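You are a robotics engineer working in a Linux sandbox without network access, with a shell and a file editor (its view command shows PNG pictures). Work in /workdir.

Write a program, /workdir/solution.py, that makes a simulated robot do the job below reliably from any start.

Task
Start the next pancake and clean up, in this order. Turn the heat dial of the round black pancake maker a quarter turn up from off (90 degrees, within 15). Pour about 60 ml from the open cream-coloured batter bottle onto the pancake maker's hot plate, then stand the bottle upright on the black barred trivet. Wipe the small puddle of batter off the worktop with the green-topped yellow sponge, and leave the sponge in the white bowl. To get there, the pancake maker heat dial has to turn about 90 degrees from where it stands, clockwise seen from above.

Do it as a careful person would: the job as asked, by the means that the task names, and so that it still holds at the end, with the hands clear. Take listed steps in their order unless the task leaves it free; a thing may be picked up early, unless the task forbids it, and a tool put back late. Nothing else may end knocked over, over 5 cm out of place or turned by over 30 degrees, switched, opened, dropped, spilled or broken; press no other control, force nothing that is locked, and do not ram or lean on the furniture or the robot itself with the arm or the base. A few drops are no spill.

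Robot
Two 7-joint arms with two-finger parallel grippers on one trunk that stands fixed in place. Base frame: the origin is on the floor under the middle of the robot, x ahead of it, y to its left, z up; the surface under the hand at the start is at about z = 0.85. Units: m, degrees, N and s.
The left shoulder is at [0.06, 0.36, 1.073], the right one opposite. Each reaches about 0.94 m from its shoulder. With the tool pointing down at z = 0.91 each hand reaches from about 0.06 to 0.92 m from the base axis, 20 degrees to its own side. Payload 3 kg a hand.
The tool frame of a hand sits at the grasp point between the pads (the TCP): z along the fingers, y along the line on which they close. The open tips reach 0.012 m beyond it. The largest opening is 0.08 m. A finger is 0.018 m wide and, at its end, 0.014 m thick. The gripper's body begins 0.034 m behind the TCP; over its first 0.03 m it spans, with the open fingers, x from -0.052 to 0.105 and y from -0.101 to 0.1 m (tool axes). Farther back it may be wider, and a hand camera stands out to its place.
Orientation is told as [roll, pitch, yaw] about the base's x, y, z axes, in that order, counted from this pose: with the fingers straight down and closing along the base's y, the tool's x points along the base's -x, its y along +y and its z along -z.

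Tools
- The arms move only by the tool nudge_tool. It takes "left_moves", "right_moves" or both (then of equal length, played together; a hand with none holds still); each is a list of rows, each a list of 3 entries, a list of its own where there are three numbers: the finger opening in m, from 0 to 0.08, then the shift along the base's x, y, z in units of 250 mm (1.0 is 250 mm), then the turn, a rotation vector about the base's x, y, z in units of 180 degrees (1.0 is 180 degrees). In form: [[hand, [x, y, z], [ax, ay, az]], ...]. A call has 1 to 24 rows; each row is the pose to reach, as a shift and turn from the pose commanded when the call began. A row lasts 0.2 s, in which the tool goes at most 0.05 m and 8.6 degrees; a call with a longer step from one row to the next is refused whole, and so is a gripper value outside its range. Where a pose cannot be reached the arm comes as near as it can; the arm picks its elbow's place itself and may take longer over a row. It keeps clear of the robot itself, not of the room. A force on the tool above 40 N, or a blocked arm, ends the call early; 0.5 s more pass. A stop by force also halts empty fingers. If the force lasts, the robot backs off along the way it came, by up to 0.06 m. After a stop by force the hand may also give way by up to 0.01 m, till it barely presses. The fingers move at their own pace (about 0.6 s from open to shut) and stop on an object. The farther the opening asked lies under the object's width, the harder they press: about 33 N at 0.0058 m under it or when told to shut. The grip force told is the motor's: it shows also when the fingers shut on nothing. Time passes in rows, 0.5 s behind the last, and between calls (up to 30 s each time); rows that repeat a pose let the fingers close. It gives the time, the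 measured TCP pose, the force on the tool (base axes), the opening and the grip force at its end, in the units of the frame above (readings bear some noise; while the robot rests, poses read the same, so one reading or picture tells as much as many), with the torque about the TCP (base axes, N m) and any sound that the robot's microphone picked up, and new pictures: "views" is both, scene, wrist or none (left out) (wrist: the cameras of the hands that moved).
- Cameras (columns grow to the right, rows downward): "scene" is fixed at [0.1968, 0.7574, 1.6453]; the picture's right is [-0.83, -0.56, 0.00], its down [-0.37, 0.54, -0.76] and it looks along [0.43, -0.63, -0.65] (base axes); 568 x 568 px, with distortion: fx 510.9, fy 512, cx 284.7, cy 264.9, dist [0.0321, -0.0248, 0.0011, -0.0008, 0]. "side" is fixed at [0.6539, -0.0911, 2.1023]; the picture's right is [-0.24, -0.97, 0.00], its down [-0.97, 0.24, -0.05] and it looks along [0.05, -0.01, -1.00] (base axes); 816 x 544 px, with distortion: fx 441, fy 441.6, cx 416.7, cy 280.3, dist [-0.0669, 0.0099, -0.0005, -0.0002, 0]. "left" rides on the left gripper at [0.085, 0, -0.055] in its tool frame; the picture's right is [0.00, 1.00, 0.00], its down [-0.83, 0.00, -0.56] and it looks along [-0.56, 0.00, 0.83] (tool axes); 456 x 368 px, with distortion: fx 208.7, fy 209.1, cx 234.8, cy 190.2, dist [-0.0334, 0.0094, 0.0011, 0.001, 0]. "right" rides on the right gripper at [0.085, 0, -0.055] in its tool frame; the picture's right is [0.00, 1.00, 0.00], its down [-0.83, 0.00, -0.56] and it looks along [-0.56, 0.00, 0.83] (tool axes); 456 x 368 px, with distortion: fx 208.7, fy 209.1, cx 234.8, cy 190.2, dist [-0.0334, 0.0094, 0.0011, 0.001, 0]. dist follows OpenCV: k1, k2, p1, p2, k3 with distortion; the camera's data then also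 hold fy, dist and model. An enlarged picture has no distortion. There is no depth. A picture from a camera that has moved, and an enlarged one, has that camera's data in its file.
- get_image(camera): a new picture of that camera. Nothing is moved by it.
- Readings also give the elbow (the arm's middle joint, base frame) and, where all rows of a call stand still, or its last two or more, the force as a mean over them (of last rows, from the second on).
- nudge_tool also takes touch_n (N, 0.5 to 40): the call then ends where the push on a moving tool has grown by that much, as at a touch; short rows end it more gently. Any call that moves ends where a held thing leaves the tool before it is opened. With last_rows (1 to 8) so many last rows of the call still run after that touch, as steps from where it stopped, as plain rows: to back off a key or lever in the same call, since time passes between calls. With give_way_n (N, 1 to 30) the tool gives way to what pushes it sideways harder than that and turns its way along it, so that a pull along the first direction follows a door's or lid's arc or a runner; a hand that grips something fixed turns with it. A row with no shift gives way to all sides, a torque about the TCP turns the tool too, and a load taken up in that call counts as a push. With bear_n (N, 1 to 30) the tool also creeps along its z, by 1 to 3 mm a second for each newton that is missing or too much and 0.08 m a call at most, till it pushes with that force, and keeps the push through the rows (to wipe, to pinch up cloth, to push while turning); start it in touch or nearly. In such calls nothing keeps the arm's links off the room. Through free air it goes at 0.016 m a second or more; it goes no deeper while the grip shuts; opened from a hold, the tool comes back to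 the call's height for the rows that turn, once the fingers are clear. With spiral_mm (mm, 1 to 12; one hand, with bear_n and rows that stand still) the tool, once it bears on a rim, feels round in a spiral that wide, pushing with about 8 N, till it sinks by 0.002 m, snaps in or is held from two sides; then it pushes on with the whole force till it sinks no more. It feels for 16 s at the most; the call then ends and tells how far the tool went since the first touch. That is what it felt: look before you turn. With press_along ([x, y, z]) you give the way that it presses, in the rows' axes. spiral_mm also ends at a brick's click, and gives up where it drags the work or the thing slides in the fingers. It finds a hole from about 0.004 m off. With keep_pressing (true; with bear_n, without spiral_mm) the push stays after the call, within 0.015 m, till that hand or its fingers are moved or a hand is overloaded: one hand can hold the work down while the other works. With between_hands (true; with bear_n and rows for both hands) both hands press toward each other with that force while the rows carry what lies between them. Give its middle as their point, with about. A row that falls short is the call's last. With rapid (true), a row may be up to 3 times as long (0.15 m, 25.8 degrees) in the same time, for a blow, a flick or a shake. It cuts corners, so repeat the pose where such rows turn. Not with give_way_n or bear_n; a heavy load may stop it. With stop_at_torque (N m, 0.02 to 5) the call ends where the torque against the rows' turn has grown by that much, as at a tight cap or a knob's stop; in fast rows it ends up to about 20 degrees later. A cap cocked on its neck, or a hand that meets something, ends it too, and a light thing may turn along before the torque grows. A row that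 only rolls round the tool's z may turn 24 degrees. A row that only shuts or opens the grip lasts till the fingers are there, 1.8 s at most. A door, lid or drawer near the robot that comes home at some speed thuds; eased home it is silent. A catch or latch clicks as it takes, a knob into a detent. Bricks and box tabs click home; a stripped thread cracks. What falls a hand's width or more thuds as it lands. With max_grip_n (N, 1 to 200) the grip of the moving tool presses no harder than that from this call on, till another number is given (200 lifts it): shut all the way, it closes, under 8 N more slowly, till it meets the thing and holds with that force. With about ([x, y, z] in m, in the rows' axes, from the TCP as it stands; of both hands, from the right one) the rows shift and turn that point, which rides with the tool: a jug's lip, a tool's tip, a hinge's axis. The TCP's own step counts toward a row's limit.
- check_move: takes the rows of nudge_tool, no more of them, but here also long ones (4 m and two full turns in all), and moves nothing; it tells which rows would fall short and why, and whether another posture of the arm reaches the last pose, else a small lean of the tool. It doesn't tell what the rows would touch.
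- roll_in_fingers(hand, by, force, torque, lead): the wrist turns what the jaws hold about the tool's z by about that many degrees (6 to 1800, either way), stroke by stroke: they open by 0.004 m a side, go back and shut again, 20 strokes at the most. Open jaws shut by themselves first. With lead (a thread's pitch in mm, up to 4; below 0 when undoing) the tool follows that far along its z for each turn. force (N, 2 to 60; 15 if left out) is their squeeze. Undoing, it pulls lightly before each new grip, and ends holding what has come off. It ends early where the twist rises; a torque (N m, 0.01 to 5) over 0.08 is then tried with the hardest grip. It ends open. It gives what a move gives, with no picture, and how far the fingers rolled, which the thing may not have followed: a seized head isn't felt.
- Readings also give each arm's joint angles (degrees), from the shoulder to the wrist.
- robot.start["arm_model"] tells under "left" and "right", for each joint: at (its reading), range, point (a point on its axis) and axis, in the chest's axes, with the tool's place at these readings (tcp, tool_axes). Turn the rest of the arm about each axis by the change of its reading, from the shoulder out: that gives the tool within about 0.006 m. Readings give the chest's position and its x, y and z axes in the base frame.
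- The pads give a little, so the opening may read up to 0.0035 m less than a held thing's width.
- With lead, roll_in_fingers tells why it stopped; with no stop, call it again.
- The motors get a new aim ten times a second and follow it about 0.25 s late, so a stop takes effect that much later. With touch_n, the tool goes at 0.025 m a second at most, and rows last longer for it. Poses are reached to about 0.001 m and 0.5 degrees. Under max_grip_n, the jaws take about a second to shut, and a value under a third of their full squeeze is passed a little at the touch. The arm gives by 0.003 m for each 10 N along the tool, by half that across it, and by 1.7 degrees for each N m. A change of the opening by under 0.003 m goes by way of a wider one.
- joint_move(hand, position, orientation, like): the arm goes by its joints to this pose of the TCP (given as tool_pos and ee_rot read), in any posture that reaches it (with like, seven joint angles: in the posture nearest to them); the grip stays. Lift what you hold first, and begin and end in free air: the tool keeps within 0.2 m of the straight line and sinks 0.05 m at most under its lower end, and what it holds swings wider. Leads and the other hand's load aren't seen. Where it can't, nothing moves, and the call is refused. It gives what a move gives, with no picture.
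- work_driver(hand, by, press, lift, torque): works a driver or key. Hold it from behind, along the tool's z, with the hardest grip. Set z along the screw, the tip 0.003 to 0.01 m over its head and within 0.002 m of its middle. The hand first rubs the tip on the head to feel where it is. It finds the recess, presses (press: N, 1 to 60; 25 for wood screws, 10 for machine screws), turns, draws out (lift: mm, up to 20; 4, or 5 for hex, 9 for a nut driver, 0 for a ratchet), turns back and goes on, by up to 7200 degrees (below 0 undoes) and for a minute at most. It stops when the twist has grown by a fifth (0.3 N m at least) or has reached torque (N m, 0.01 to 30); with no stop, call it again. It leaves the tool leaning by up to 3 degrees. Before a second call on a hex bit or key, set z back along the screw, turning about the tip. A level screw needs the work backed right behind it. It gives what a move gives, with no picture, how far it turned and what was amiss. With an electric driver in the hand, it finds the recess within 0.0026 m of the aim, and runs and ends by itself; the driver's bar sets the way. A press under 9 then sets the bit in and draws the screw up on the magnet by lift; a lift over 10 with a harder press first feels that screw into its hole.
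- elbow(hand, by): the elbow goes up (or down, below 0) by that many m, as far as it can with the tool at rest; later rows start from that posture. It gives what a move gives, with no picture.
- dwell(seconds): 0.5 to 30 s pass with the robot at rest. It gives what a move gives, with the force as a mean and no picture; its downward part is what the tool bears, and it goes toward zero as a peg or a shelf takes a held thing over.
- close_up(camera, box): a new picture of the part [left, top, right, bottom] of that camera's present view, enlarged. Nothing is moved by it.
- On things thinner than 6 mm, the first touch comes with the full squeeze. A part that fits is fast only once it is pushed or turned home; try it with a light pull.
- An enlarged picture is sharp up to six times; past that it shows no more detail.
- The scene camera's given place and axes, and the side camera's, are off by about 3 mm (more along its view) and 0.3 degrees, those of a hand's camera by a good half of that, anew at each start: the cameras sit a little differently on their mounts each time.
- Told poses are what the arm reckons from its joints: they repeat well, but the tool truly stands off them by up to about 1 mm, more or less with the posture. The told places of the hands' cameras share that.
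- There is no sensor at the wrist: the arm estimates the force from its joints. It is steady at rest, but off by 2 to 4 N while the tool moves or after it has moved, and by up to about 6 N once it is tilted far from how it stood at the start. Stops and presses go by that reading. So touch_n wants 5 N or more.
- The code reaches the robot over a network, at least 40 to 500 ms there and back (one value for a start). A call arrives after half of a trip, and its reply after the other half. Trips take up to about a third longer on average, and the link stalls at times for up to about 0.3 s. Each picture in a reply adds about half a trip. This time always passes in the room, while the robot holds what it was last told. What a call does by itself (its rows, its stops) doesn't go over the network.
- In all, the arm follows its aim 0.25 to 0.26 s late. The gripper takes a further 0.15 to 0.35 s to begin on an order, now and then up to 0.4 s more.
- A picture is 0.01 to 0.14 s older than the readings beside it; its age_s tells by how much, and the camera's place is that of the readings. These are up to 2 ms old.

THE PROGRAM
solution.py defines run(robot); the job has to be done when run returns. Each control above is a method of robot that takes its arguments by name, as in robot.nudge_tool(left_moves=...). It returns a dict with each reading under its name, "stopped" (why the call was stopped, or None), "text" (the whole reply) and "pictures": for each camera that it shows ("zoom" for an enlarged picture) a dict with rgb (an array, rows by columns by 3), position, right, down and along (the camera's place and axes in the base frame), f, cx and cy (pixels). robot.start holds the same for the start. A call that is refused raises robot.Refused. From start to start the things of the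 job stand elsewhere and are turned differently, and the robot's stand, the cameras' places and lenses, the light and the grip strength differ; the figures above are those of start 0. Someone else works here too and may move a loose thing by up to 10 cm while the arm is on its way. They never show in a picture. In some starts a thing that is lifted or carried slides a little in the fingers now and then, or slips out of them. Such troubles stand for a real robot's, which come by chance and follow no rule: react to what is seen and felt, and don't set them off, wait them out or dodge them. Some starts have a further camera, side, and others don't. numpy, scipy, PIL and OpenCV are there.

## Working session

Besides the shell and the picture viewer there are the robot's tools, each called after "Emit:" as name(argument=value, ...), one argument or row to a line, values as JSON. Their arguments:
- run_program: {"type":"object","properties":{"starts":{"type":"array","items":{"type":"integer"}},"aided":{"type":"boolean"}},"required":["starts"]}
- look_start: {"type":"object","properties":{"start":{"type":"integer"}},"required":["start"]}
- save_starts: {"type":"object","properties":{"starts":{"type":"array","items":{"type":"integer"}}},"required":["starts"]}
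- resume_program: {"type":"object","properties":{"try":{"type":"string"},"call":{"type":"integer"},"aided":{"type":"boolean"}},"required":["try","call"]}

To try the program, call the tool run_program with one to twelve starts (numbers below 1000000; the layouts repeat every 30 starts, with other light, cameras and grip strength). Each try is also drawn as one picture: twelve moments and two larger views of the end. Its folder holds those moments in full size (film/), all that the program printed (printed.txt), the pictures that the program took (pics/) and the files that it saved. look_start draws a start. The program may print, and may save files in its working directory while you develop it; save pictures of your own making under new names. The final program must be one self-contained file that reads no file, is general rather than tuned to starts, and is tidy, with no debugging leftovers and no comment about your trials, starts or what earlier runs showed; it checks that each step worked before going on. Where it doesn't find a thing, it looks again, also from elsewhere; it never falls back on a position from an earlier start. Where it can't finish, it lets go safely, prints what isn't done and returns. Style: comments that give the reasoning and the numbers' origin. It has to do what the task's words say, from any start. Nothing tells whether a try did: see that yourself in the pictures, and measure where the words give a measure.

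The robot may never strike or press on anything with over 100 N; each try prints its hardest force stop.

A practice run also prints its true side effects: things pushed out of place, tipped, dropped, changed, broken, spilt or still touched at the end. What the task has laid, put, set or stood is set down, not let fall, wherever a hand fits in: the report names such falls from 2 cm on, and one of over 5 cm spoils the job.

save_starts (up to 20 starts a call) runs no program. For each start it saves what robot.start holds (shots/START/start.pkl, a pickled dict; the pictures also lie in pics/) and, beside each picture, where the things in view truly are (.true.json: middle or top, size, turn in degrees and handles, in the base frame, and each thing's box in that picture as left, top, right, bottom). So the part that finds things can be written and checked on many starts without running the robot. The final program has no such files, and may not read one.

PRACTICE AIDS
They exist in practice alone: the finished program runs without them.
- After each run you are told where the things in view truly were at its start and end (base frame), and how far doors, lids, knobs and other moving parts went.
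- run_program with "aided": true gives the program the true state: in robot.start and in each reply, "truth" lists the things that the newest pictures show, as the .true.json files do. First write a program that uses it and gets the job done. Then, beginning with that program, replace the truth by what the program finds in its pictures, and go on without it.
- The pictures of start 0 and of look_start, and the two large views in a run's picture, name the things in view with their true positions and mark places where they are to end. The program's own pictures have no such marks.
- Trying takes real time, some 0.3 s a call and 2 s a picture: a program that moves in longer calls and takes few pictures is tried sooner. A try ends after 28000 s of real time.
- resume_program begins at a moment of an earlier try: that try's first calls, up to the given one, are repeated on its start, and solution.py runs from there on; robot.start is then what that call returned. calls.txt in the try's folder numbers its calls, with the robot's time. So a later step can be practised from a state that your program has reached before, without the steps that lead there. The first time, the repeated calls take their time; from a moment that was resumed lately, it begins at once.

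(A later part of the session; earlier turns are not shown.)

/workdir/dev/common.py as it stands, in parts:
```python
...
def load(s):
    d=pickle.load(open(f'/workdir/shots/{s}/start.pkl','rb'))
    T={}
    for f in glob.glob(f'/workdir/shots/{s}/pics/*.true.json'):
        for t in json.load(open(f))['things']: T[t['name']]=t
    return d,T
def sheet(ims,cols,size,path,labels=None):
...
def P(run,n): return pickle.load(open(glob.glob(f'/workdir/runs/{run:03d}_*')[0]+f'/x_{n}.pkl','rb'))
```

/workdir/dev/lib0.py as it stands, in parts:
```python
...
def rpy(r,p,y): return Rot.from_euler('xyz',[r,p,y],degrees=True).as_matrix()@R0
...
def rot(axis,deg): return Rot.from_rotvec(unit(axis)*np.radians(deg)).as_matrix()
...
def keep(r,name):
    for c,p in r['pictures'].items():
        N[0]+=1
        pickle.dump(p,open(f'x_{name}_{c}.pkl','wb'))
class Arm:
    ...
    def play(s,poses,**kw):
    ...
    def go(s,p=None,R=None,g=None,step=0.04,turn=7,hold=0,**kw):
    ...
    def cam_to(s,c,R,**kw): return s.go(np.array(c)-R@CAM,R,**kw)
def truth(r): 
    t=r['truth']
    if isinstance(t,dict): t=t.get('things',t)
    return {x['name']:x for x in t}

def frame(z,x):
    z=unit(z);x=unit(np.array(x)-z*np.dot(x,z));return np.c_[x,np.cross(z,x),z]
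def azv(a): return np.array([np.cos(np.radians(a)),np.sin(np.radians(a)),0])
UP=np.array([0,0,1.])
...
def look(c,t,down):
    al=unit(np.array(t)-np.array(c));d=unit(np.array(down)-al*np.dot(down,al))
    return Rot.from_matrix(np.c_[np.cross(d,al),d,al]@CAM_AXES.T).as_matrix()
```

View /workdir/view/a.png

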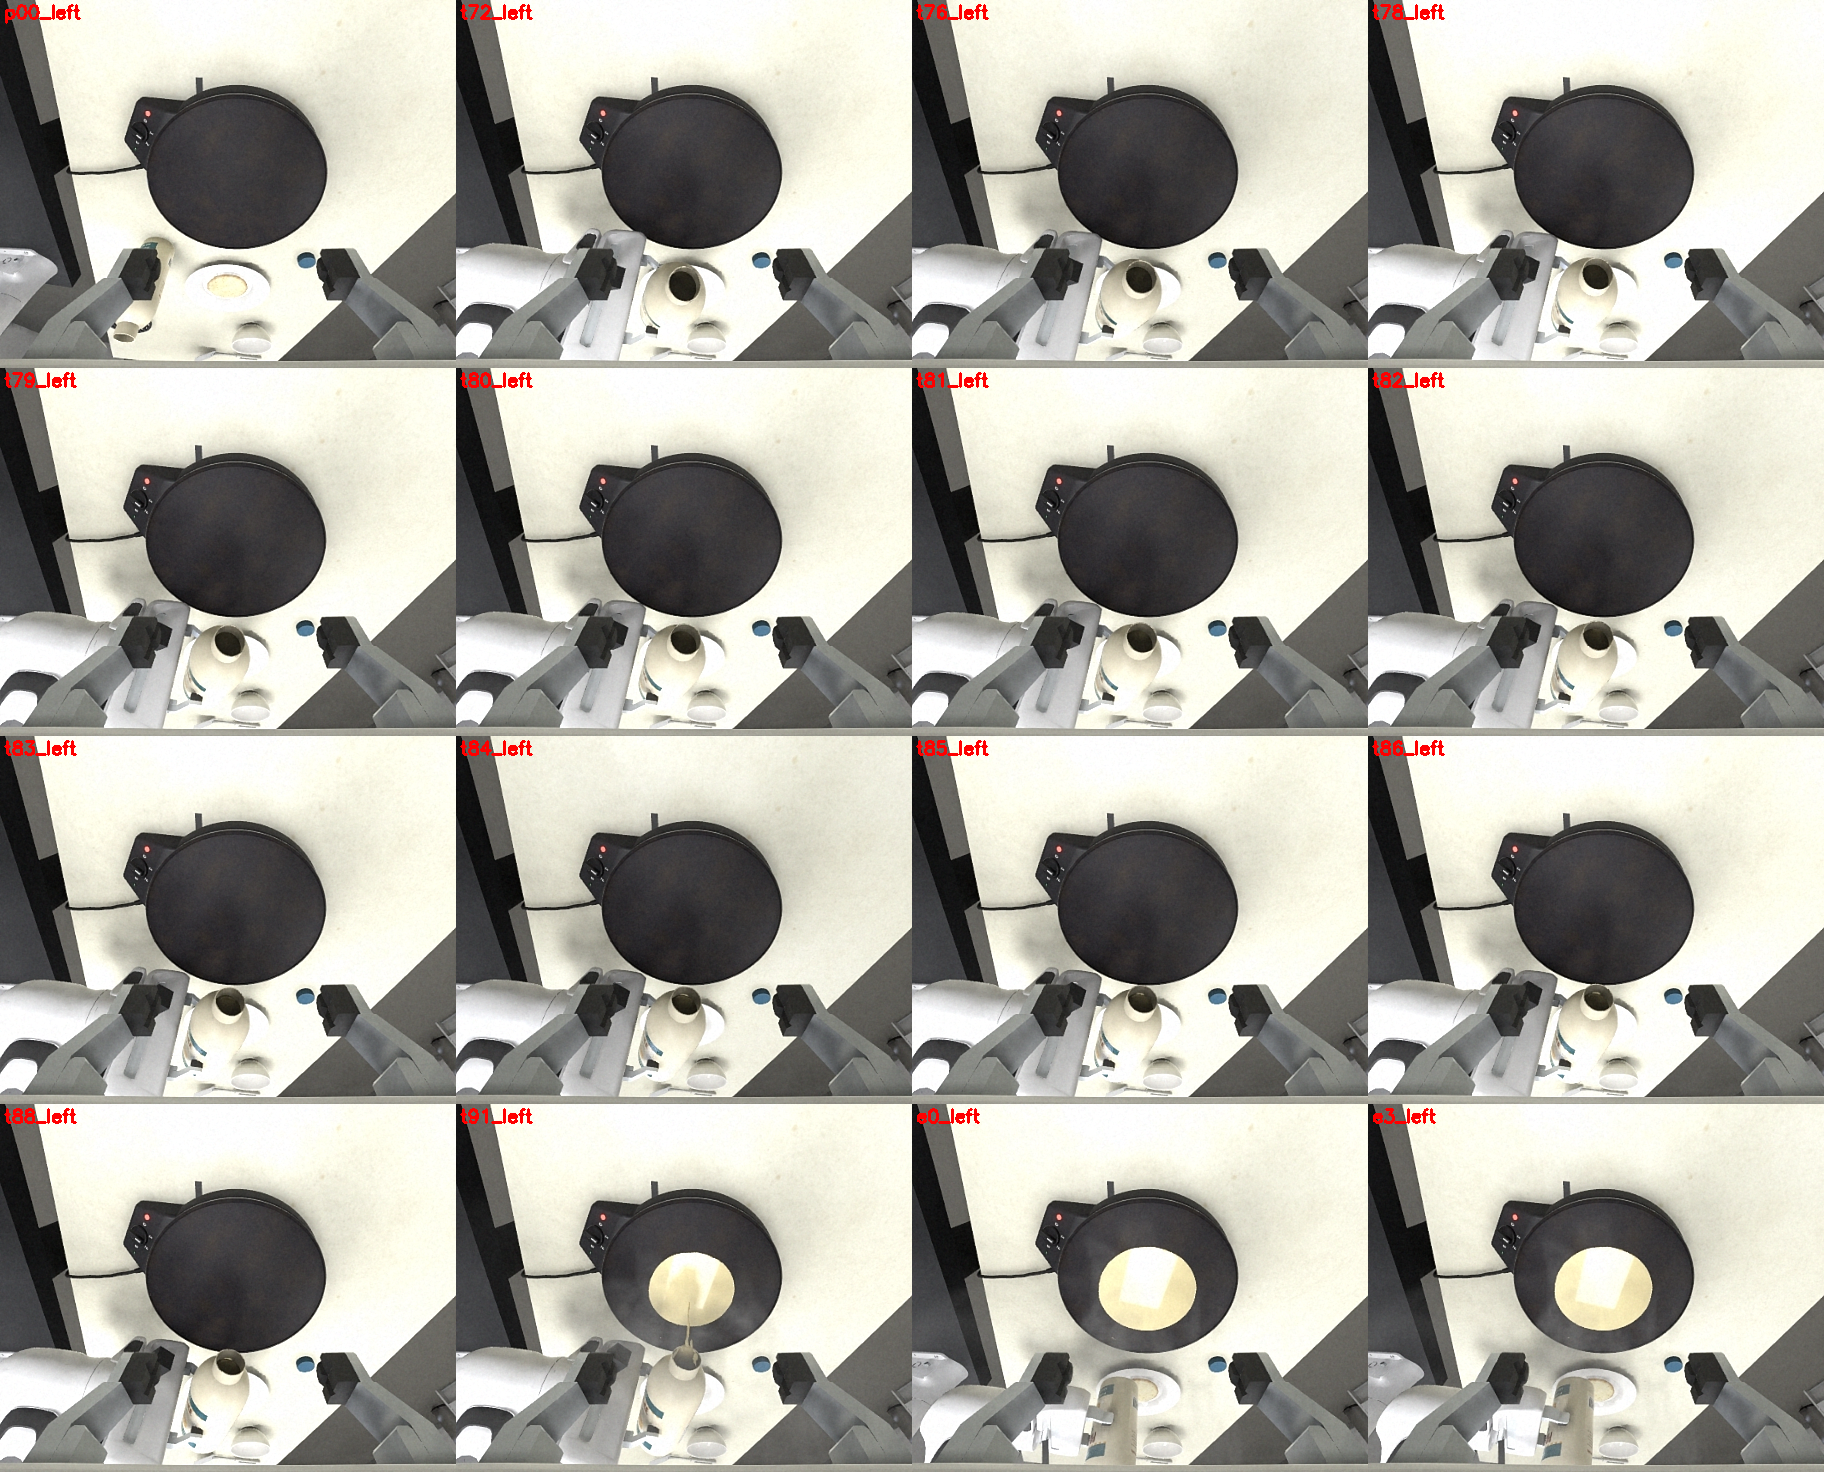

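```bash
cd /workdir; sed -n 50,66p runs/007_start0/calls.txt; cat >> dev/lib0.py <<'E'
def K(p): return np.array([[p['f'],0,p['cx']],[0,p.get('fy',p['f']),p['cy']],[0,0,1.]])
def axes(p): return np.array([p['right'],p['down'],p['along']])
def proj(p,X):
    c=(np.array(X,float).reshape(-1,3)-p['position'])@axes(p).T
    x,y=c[:,0]/c[:,2],c[:,1]/c[:,2];k1,k2,p1,p2,k3=p.get('dist',np.zeros(5));r2=x*x+y*y
    k=1+r2*(k1+r2*(k2+r2*k3))
    return np.c_[p['f']*(x*k+2*p1*x*y+p2*(r2+2*x*x))+p['cx'],p.get('fy',p['f'])*(y*k+p1*(r2+2*y*y)+2*p2*x*y)+p['cy']]
def pool(p,pc):
    g=np.arange(-0.14,0.1401,0.001);X,Y=np.meshgrid(g,g)
    uv=proj(p,np.c_[X.ravel()+pc[0],Y.ravel()+pc[1],np.full(X.size,0.917)]).astype(np.float32).reshape(*X.shape,2)
    im=cv2.remap(p['rgb'],uv,None,cv2.INTER_LINEAR)
    m=((im[...,0]>150)&(np.hypot(X,Y)<0.138)).astype(np.uint8)
    m=cv2.morphologyEx(m,cv2.MORPH_OPEN,cv2.getStructuringElement(cv2.MORPH_ELLIPSE,(13,13)))
    return m.sum()/100
E
cat > dev/e5.py <<'E'
def run(robot):
    L=Arm(robot,'left');A=Arm(robot,'right');A.g=0
    pc=np.array([0.659,0.295,0.916])+azv(-17)*0.023
    az=0;z=azv(az);R=frame(z,UP);dd=azv(az+90)
    def pose(th):
        Rt=rot(z,-th);off=Rt@(z*0.023+UP*0.117+dd*0.02)
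        p=pc-dd*0.02-off;p[2]=1.04
        return p,Rt@R
    A.p,A.R=pose(88)
    for a in (89,90,91,92):
        r=A.go(*pose(a),turn=1)
        for dt in (1,3,10,20):
            r=robot.dwell(seconds=dt);F=r['right_mean force'];e=r['right_ee_rot'];m=rpy(*e)
            r=robot.get_image(camera='left');keep(r,f't{a}_{dt}');print(a,dt,'tilt',np.degrees(np.arccos(m[2,0])).round(2),'area',pool(r['pictures']['left'],pc),F)
    A.play([(*pose(a),0) for a in np.arange(88,-1,-4)])
    A.go(A.p-dd*0.25,step=0.02)
    r=robot.get_image(camera='left');print('area',pool(r['pictures']['left'],pc));keep(r,'e')
    r=robot.close_up(camera='left',box=[150,110,320,250]);keep(r,'ez')
    cam=pc+[0,0.28,0.085]
    L.cam_to(cam+UP*0.1,look(cam,pc,azv(-90)))
    cam=pc+[0,0.30,0.02]
    r=L.cam_to(cam,look(cam,pc,UP),views='wrist');keep(r,'g')
    r=robot.close_up(camera='left',box=[165,150,305,230]);keep(r,'gz')
    r=robot.close_up(camera='left',box=[165,165,235,215]);keep(r,'gz2')
E
cat dev/lib0.py dev/e5.py > solution.py; cd dev; python3 -c "
from common import P
from lib0 import *
pc=np.array([0.659,0.295,0.916])+azv(-17)*0.023
for k in ('t88','t89','t90','t91','e0','e3'): print(k,pool(P(7,k+'_left'),pc))
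"
```

```text
50 98.5 s nudge_tool
51 98.9 s get_image
52 101.2 s nudge_tool
53 101.7 s get_image
54 104.0 s nudge_tool
55 104.5 s get_image
56 106.8 s nudge_tool
57 107.3 s get_image
58 109.8 s nudge_tool
59 110.3 s get_image
60 112.6 s nudge_tool
61 113.0 s get_image
62 115.6 s nudge_tool
63 116.0 s get_image
64 121.7 s nudge_tool
65 124.5 s nudge_tool
66 124.8 s get_image
t88 0.0
t89 0.0
t90 91.98
t91 178.33
e0 230.79
e3 230.43
```

Emit:
resume_program(
  try="007_start0",
  call=57,
)

```text
start 0: the program ran to its end; ended at 282 s after 44 calls; force stops 0; side effects: batter is still touched; sponge was laid on the spill, not wiped over it; picture: runs/008_start0/film.png
truly, at the start (base frame, m): pancake maker heat dial middle [0.506, 0.342, 0.894], turned to 0.0 degrees (shut 0.0, open 180.0); batter bottle middle [0.541, 0.017, 0.956], turned -113.0 degrees; pancake maker middle [0.659, 0.295, 0.883], turned 163.0 degrees; trivet middle [0.447, -0.428, 0.859], turned 113.0 degrees; sponge middle [0.447, -0.233, 0.866]; cereal bowl middle [0.909, -0.358, 0.884], turned 102.0 degrees; pancake middle [0.756, -0.1, 0.86]; dinner plate middle [0.755, -0.1, 0.861], turned 180.0 degrees
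truly, at the end (base frame, m): pancake maker heat dial middle [0.506, 0.342, 0.894], turned to 90.2 degrees (shut 0.0, open 180.0); batter bottle middle [0.681, -0.001, 1.051], turned -87.0 degrees; pancake maker middle [0.659, 0.295, 0.883], turned 163.0 degrees; trivet middle [0.447, -0.428, 0.859], turned 113.0 degrees; sponge middle [0.447, -0.233, 0.866]; cereal bowl middle [0.909, -0.358, 0.884], turned 102.0 degrees; pancake middle [0.756, -0.1, 0.86]; dinner plate middle [0.755, -0.1, 0.861], turned 180.0 degrees; bottle cap middle [0.93, 0.08, 0.859], turned -180.0 degrees
truly, parts that move: pancake maker heat dial turns from 0 (shut) to 180 (open) degrees: 0 at the start, 0 to 90.2 on the way, 90.2 at the end
t=108.6 right at [0.6577 0.151  1.0402] err 0.4mm 0.2deg open 0.0768 gf 33.1 F [-2.  -1.2 -2.6] M [0.   0.29 0.61] q [36.3, 35.6, 15.9, 95.4, -124.2, 64.9, -134.7]
89 1 tilt 89.0 area 0.0 [-2.07, -1.04, -2.77]
89 3 tilt 89.0 area 0.0 [-1.91, -1.06, -2.96]
89 10 tilt 89.0 area 0.0 [-2.12, -1.29, -3.26]
89 20 tilt 89.0 area 0.0 [-1.96, -1.48, -2.87]
t=148.5 right at [0.6574 0.1518 1.0391] err 1.2mm 0.2deg open 0.0768 gf 32.8 F [-2.4 -1.2 -2.9] M [-0.11  0.18  0.6 ] q [36.6, 35.8, 15.7, 95.4, -124.5, 65.3, -135.5]
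90 1 tilt 90.1 area 100.94 [-2.3, -1.29, -2.54]
90 3 tilt 90.1 area 191.84 [-2.5, -1.04, -1.57]
90 10 tilt 90.1 area 203.55 [-2.61, -0.64, -1.39]
90 20 tilt 90.1 area 204.78 [-2.38, -0.79, -1.87]
t=188.6 right at [0.6576 0.1518 1.0402] err 0.5mm 0.2deg open 0.0768 gf 32.1 F [-2.1 -0.1 -1.8] M [-0.02  0.21  0.41] q [36.6, 35.7, 15.7, 95.3, -124.1, 64.9, -136.7]
91 1 tilt 91.1 area 203.47 [-1.99, -0.2, -1.5]
91 3 tilt 91.1 area 204.63 [-1.8, -0.27, -1.13]
91 10 tilt 91.0 area 203.41 [-1.92, 0.11, -1.21]
91 20 tilt 91.0 area 204.6 [-2.22, 0.37, -1.1]
t=228.6 right at [0.6572 0.1521 1.0396] err 0.9mm 0.2deg open 0.0767 gf 32.3 F [-2.4  0.3 -0.9] M [0.04 0.23 0.41] q [36.8, 35.8, 15.5, 95.2, -124.3, 65.2, -137.4]
92 1 tilt 92.0 area 206.18 [-2.51, 0.18, -0.86]
92 3 tilt 92.0 area 205.55 [-2.45, -0.04, -0.72]
92 10 tilt 92.0 area 205.85 [-2.29, 0.02, -0.37]
92 20 tilt 92.0 area 202.13 [-2.07, -0.21, -0.26]
t=276.5 right at [ 0.6577 -0.0021  1.0392] err 0.9mm 0.3deg open 0.0767 gf 32.4 F [-0.9 -1.3 -0.4] M [-0.13  0.29  0.53] q [17.8, 20.5, 22.5, 119.3, -135.8, 63.2, -33.9]
area 204.98
t=279.4 left at [0.6808 0.4676 1.1125] err 0.9mm 0.2deg open 0.0796 gf 0.1 F [0.1 0.6 0.4] M [-0.13  0.18 -0.04] q [-15.5, 21.0, -6.5, 86.9, 37.9, 89.4, -118.0]
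t=281.1 left at [0.6813 0.4928 0.9699] err 0.9mm 0.2deg open 0.0796 gf 0.0 F [0.9 1.9 0.5] M [-0.23  0.17  0.  ] q [-22.1, 34.8, -3.9, 88.6, 47.3, 87.7, -131.6]
```

```bash
cd /workdir/dev; python3 -c "
from common import *
n=['t90_1_left','t90_3_left','t92_1_left','e_left','ez_zoom','g_left','gz_zoom','gz2_zoom']
sheet([P(8,k)['rgb'] for k in n],3,(640,520),'../view/a.png',n)
"
```

```text
(no output)
```

View /workdir/view/a.png

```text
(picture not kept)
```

```bash
cd /workdir; cat > dev/e6.py <<'E'
def zoom_at(robot,cam,pic,X,half):
    u,v=proj(pic,X)[0]
    return robot.close_up(camera=cam,box=[int(u-half*1.24),int(v-half),int(u+half*1.24),int(v+half)])
def run(robot):
    L=Arm(robot,'left')
    T=truth(robot.get_image(camera='scene'))
    m=np.array(T['batter bottle']['centre'])+UP*0.106
    R=rpy(0,34,-90)
    L.cam_to(m+UP*0.16,R,g=0.08)
    r=L.cam_to(m+UP*0.09,R,views='wrist');keep(r,'in')
    keep(zoom_at(robot,'left',r['pictures']['left'],m,48),'inz')
    keep(zoom_at(robot,'left',r['pictures']['left'],m+[0.01,0,0],20),'inz2')
    r=L.cam_to(m+UP*0.09+[0.02,0,0],R,views='wrist')
    keep(zoom_at(robot,'left',r['pictures']['left'],m,40),'inz3')
E
cat dev/lib0.py dev/e6.py > solution.py
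```

```text
(no output)
```

Emit:
run_program(
  starts=[0,1,2,5],
  aided=true,
)

```text
start 0: the program ran to its end; ended at 8 s after 7 calls; force stops 0; side effects: sponge was laid on the spill, not wiped over it; picture: runs/009_start0/film.png
truly, at the start (base frame, m): pancake maker heat dial middle [0.506, 0.342, 0.894], turned to 0.0 degrees (shut 0.0, open 180.0); batter bottle middle [0.541, 0.017, 0.956], turned -113.0 degrees; pancake maker middle [0.659, 0.295, 0.883], turned 163.0 degrees; trivet middle [0.447, -0.428, 0.859], turned 113.0 degrees; sponge middle [0.447, -0.233, 0.866]; cereal bowl middle [0.909, -0.358, 0.884], turned 102.0 degrees; pancake middle [0.756, -0.1, 0.86]; dinner plate middle [0.755, -0.1, 0.861], turned 180.0 degrees
truly, at the end (base frame, m): pancake maker heat dial middle [0.506, 0.342, 0.894], turned to 0.0 degrees (shut 0.0, open 180.0); batter bottle middle [0.541, 0.017, 0.956], turned -113.0 degrees; pancake maker middle [0.659, 0.295, 0.883], turned 163.0 degrees; trivet middle [0.447, -0.428, 0.859], turned 113.0 degrees; sponge middle [0.447, -0.233, 0.866]; cereal bowl middle [0.909, -0.358, 0.884], turned 102.0 degrees; pancake middle [0.756, -0.1, 0.86]; dinner plate middle [0.755, -0.1, 0.861], turned 180.0 degrees; bottle cap middle [0.93, 0.08, 0.859], turned -180.0 degrees
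truly, parts that move: pancake maker heat dial turns from 0 (shut) to 180 (open) degrees: 0 at the start, 0 to 0 on the way, 0 at the end
t=4.0 left at [ 0.5411 -0.0218  1.1284] err 1.0mm 0.2deg open 0.0801 gf 0.1 F [-1.3 -0.1  0.6] M [-0.08 -0.25 -0.22] q [31.5, 29.3, 21.9, 70.7, -31.8, 108.8, -40.0]
t=5.2 left at [ 0.5409 -0.022   1.0594] err 0.9mm 0.1deg open 0.0801 gf 0.1 F [1.9 2.5 1.9] M [-0.32 -0.02 -0.08] q [30.2, 30.0, 21.6, 79.4, -31.4, 100.2, -36.1]
t=7.2 left at [ 0.561  -0.0226  1.0588] err 0.1mm 0.1deg open 0.0801 gf 0.0 F [-0.5  0.5  4. ] M [-0.24 -0.3  -0.18] q [30.4, 33.1, 20.8, 74.6, -32.4, 101.3, -37.9]

start 1: the program ran to its end; ended at 8 s after 7 calls; force stops 0; side effects: sponge was laid on the spill, not wiped over it; picture: runs/009_start1/film.png
truly, at the start (base frame, m): pancake maker heat dial middle [0.506, 0.391, 0.894], turned to 0.0 degrees (shut 0.0, open 180.0); batter bottle middle [0.403, -0.02, 0.956], turned -77.0 degrees; pancake maker middle [0.659, 0.345, 0.883], turned 163.0 degrees; trivet middle [0.434, -0.347, 0.859], turned 176.0 degrees; sponge middle [0.784, -0.237, 0.866]; cereal bowl middle [0.766, -0.441, 0.884], turned 74.0 degrees
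truly, at the end (base frame, m): pancake maker heat dial middle [0.506, 0.391, 0.894], turned to 0.0 degrees (shut 0.0, open 180.0); batter bottle middle [0.403, -0.02, 0.956], turned -77.0 degrees; pancake maker middle [0.659, 0.345, 0.883], turned 163.0 degrees; trivet middle [0.434, -0.347, 0.859], turned 176.0 degrees; sponge middle [0.784, -0.237, 0.866]; cereal bowl middle [0.766, -0.441, 0.884], turned 74.0 degrees; pancake middle [0.756, -0.05, 0.86]; dinner plate middle [0.755, -0.05, 0.861], turned 180.0 degrees; pancake maker plug middle [0.365, 0.05, 0.632], turned -90.0 degrees
truly, parts that move: pancake maker heat dial turns from 0 (shut) to 180 (open) degrees: 0 at the start, 0 to 0 on the way, 0 at the end
t=4.0 left at [ 0.4027 -0.0587  1.1287] err 1.1mm 0.3deg open 0.08 gf 0.1 F [1.8 2.4 2.6] M [-0.45  0.05  0.23] q [33.1, 17.8, 29.5, 87.7, -24.1, 107.3, -27.3]
t=5.4 left at [ 0.4028 -0.0591  1.0585] err 0.7mm 0.1deg open 0.08 gf 0.1 F [ 1.  -1.   1.5] M [-0.13  0.26  0.15] q [32.6, 19.6, 29.0, 95.5, -24.5, 98.5, -24.1]
t=7.4 left at [ 0.4232 -0.0595  1.0591] err 0.4mm 0.2deg open 0.08 gf 0.0 F [1.8 0.9 3. ] M [-0.41  0.21  0.09] q [32.3, 21.7, 28.2, 92.4, -25.7, 99.1, -25.6]

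start 2: the program ran to its end; ended at 9 s after 7 calls; force stops 0; side effects: sponge was laid on the spill, not wiped over it; picture: runs/009_start2/film.png
truly, at the start (base frame, m): pancake maker heat dial middle [0.606, 0.292, 0.894], turned to 0.0 degrees (shut 0.0, open 180.0); batter bottle middle [0.505, -0.081, 0.956], turned 140.0 degrees; pancake maker middle [0.759, 0.245, 0.883], turned 163.0 degrees; trivet middle [0.556, -0.421, 0.859], turned 86.0 degrees; sponge middle [0.69, -0.25, 0.866]; cereal bowl middle [0.806, -0.496, 0.884], turned -64.0 degrees
truly, at the end (base frame, m): pancake maker heat dial middle [0.606, 0.292, 0.894], turned to 0.0 degrees (shut 0.0, open 180.0); batter bottle middle [0.505, -0.081, 0.956], turned 140.0 degrees; pancake maker middle [0.759, 0.245, 0.883], turned 163.0 degrees; trivet middle [0.556, -0.421, 0.859], turned 86.0 degrees; sponge middle [0.69, -0.25, 0.866]; cereal bowl middle [0.806, -0.496, 0.884], turned -64.0 degrees; pancake middle [0.856, -0.15, 0.86]; dinner plate middle [0.855, -0.15, 0.861], turned -180.0 degrees
truly, parts that move: pancake maker heat dial turns from 0 (shut) to 180 (open) degrees: 0 at the start, 0 to 0 on the way, 0 at the end
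   EXTRA ['left hand out of reach, approached as far as the arm can: row 14 (row 14: the arm would meet the other arm; short by 0.014 m and 5.0 degrees)']
t=4.0 left at [ 0.5048 -0.1086  1.135 ] err 13.6mm 4.7deg open 0.08 gf 0.0 F [0.7 0.9 0. ] M [0.11 0.07 0.06] q [44.9, 43.7, 17.8, 44.6, -30.4, 120.7, -33.4]
   EXTRA ['left hand out of reach, approached as far as the arm can: row 2 (row 2: the arm would meet the other arm; short by 0.036 m and 2.0 degrees)']
t=5.8 left at [ 0.5046 -0.1146  1.0941] err 35.8mm 2.1deg open 0.08 gf 0.2 F [-0.1  0.7  0.5] M [0.04 0.02 0.03] q [36.5, 45.7, 33.8, 51.6, -39.7, 118.0, -29.3]
   EXTRA ['left hand out of reach, approached as far as the arm can: row 1 (row 1: the arm would meet the other arm; short by 0.021 m and 1.0 degrees)']
t=7.9 left at [ 0.5048 -0.1144  1.0943] err 41.3mm 2.1deg open 0.08 gf 0.0 F [-0.3  1.4  0.4] M [-0.01 -0.02  0.13] q [36.4, 45.6, 33.8, 51.6, -39.7, 117.9, -29.3]

start 5: the program ran to its end; ended at 8 s after 7 calls; force stops 0; side effects: sponge was laid on the spill, not wiped over it; picture: runs/009_start5/film.png
truly, at the start (base frame, m): pancake maker heat dial middle [0.556, 0.342, 0.894], turned to 0.0 degrees (shut 0.0, open 180.0); batter bottle middle [0.477, -0.008, 0.956], turned 9.0 degrees; pancake maker middle [0.709, 0.295, 0.883], turned 163.0 degrees; trivet middle [0.486, -0.385, 0.859], turned -27.0 degrees; sponge middle [0.64, -0.2, 0.866]; cereal bowl middle [0.898, -0.426, 0.884], turned 149.0 degrees
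truly, at the end (base frame, m): pancake maker heat dial middle [0.556, 0.342, 0.894], turned to 0.0 degrees (shut 0.0, open 180.0); batter bottle middle [0.477, -0.008, 0.956], turned 9.0 degrees; pancake maker middle [0.709, 0.295, 0.883], turned 163.0 degrees; trivet middle [0.486, -0.385, 0.859], turned -27.0 degrees; sponge middle [0.64, -0.2, 0.866]; cereal bowl middle [0.898, -0.426, 0.884], turned 149.0 degrees; pancake middle [0.806, -0.1, 0.86]; dinner plate middle [0.805, -0.1, 0.861], turned -180.0 degrees
truly, parts that move: pancake maker heat dial turns from 0 (shut) to 180 (open) degrees: 0 at the start, 0 to 0 on the way, 0 at the end
t=3.9 left at [ 0.4766 -0.0477  1.1291] err 0.5mm 0.3deg open 0.08 gf 0.0 F [-0.3  1.8 -0.2] M [-0.19  0.08  0.13] q [34.6, 24.4, 23.0, 77.6, -27.8, 108.8, -33.9]
t=5.1 left at [ 0.4772 -0.047   1.0592] err 0.8mm 0.2deg open 0.08 gf 0.1 F [-1.3 -0.3  0.8] M [-0.07 -0.12 -0.01] q [33.6, 25.3, 22.7, 86.5, -27.9, 99.5, -30.6]
t=7.0 left at [ 0.4969 -0.0478  1.0591] err 0.3mm 0.2deg open 0.08 gf 0.1 F [-2.9  1.2  0.8] M [-0.29 -0.09 -0.08] q [33.5, 27.9, 22.0, 82.6, -28.9, 100.3, -32.2]
```

```bash
ls /workdir/runs
```

```text
003_start0
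004_start0
005_start0
005_start4
006_start0
006_start4
007_start0
008_start0
009_start0
009_start1
009_start2
009_start5
```

```bash
cd /workdir/dev; cat >> common.py <<'E'
def Q(run,s,n): return pickle.load(open(f'/workdir/runs/{run:03d}_start{s}/x_{n}.pkl','rb'))
def gam(im,g=0.5): return (255*(im/255.)**g).astype(np.uint8)
E
python3 -c "
from common import *
ims=[]
for s in (0,1,5):
  ims+=[Q(9,s,'inz_zoom')['rgb'],gam(Q(9,s,'inz_zoom')['rgb']),Q(9,s,'inz2_zoom')['rgb'],gam(Q(9,s,'inz3_zoom')['rgb'])]
sheet(ims,4,(456,373),'../view/a.png')
"
```

```text
(no output)
```

View /workdir/view/a.png

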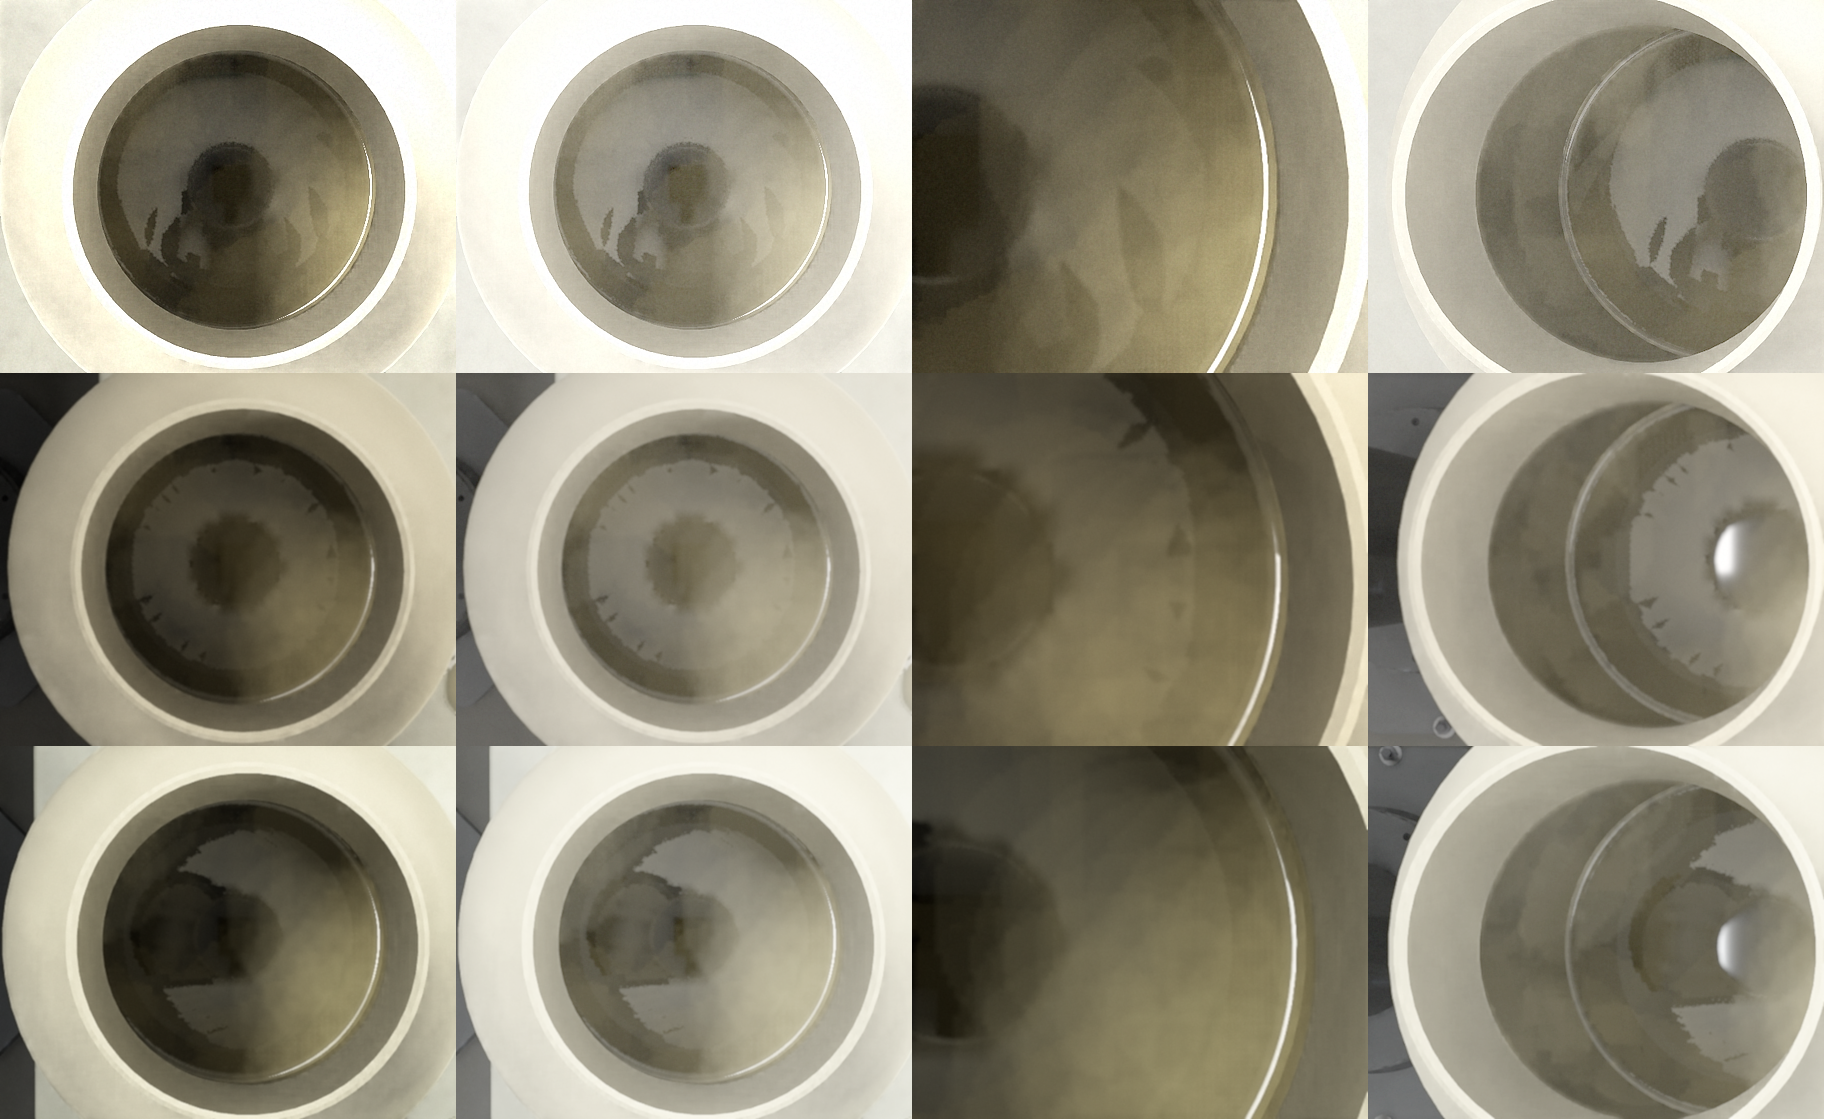

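```bash
cd /workdir; sed -n 10,18p runs/007_start0/calls.txt; cat >> dev/lib0.py <<'E'
from scipy.ndimage import map_coordinates, gaussian_filter
from scipy.optimize import minimize
def zoom_at(robot,cam,pic,X,half):
    u,v=proj(pic,X)[0]
    return robot.close_up(camera=cam,box=[int(u-half*1.24),int(v-half),int(u+half*1.24),int(v+half)])
def samp(g,uv): return map_coordinates(g,[uv[:,1],uv[:,0]],order=1,mode='nearest')
CIRC=np.array([azv(a) for a in range(0,360,4)])
def ringfit(p,m,Rin=0.040):
    g=np.log(gaussian_filter(p['rgb'].astype(float).mean(2),1.0)+10)
    def mouth(x):
        a=samp(g,proj(p,x+CIRC*0.0193));b=samp(g,proj(p,x+CIRC*0.0187));return -(a-b).mean()
    c=[m+[a,b,h] for a in np.arange(-.004,.0041,.0005) for b in np.arange(-.004,.0041,.0005) for h in np.arange(-.004,.0041,.002)]
    x=min(c,key=mouth);x=minimize(mouth,x,method='Nelder-Mead',options=dict(initial_simplex=np.r_[[x],x+np.eye(3)*0.0004],xatol=1e-5)).x
    g=np.log(gaussian_filter(p['rgb'][...,2].astype(float),1.0)+10)
    def ring(y):
        a,b,c=[samp(g,proj(p,y+CIRC*(Rin+d))) for d in(-0.0014,0,0.0014)]
        return -np.clip(np.minimum(b-a,b-c),-0.05,0.3).mean()
    c=[x+[a,b,-h] for a in np.arange(-.004,.0041,.001) for b in np.arange(-.004,.0041,.001) for h in np.arange(.125,.21,.003)]
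    y=min(c,key=ring);o=minimize(ring,y,method='Nelder-Mead',options=dict(initial_simplex=np.r_[[y],y+np.eye(3)*0.0005],xatol=1e-5))
    return x,o.x,-o.fun,(0.212-(x[2]-o.x[2]))*np.pi*0.041**2*1e6
E
cat > dev/e7.py <<'E'
def run(robot):
    L=Arm(robot,'left');A=Arm(robot,'right');A.g=0
    pc=np.array([0.659,0.295,0.916])+azv(-17)*0.023
    az=0;z=azv(az);R=frame(z,UP);dd=azv(az+90)
    def pose(th):
        Rt=rot(z,-th);off=Rt@(z*0.023+UP*0.117+dd*0.02)
        p=pc-dd*0.02-off;p[2]=1.04
        return p,Rt@R
    A.p,A.R=pose(0)
    m=A.p+z*0.023+UP*0.117
    RL=rpy(0,34,70)
    L.go([0.62,0.45,1.25],rpy(0,0,0))
    watch=pc+[0,0.12,0.34]
    L.cam_to(watch,RL)
    def level(n):
        L.cam_to(m+UP*0.11,RL)
        r=L.cam_to(m+UP*0.065,RL,views='wrist')
        r=zoom_at(robot,'left',r['pictures']['left'],m,70);keep(r,n)
        L.cam_to(watch,RL)
    level('l0')
    for n,steps in (('l1',(88,88.5,89,89.5,90,90.5,91)),('l2',(89.5,90,90.5,91,91.5,92,92.5,93))):
        A.play([(*pose(a),0) for a in np.arange(4,87,4)])
        a0=pool(robot.get_image(camera='left')['pictures']['left'],pc)
        for a in steps:
            r=A.go(*pose(a),turn=1);mm=rpy(*r['right_ee_rot'])
            r=robot.get_image(camera='left');keep(r,f'{n}_{a}');ar=pool(r['pictures']['left'],pc);print(a,'tilt',np.degrees(np.arccos(mm[2,0])).round(2),'area',ar)
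            if ar>a0+40: break
        A.play([(*pose(a),0) for a in np.arange(84,-1,-6)])
        A.go(A.p-dd*0.1)
        r=robot.get_image(camera='left');print('area',pool(r['pictures']['left'],pc));keep(r,n+'e')
        A.go(*pose(0))
        level(n)
E
cat dev/lib0.py dev/e7.py > solution.py; cd dev;  python3 -c "
from common import Q,load
from lib0 import *
for s in (0,1,5):
  m=np.array(load(s)[1]['batter bottle']['centre'])+UP*0.106
  print(m,ringfit(Q(9,s,'inz_zoom'),m))
"
```

```text
10 30.2 s nudge_tool
11 32.2 s nudge_tool
12 34.9 s nudge_tool
13 37.7 s nudge_tool
14 41.3 s nudge_tool
15 46.5 s nudge_tool
16 49.1 s nudge_tool
17 49.6 s get_image
18 51.9 s nudge_tool
[0.541 0.017 1.062] (array([0.54205325, 0.01684625, 1.06172525]), array([0.54422447, 0.0155606 , 0.91257729]), np.float64(0.05316249416758692), np.float64(331.9227050379584))
[ 0.403 -0.02   1.062] (array([ 0.40429922, -0.02082701,  1.05901845]), array([ 0.40400255, -0.02130491,  0.91896017]), np.float64(0.04628533484446076), np.float64(379.9255042857508))
[ 0.477 -0.008  1.062] (array([ 0.47897145, -0.00880047,  1.06341317]), array([ 0.48008912, -0.00980104,  0.92042073]), np.float64(0.07046514880755675), np.float64(364.43007624754006))
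```

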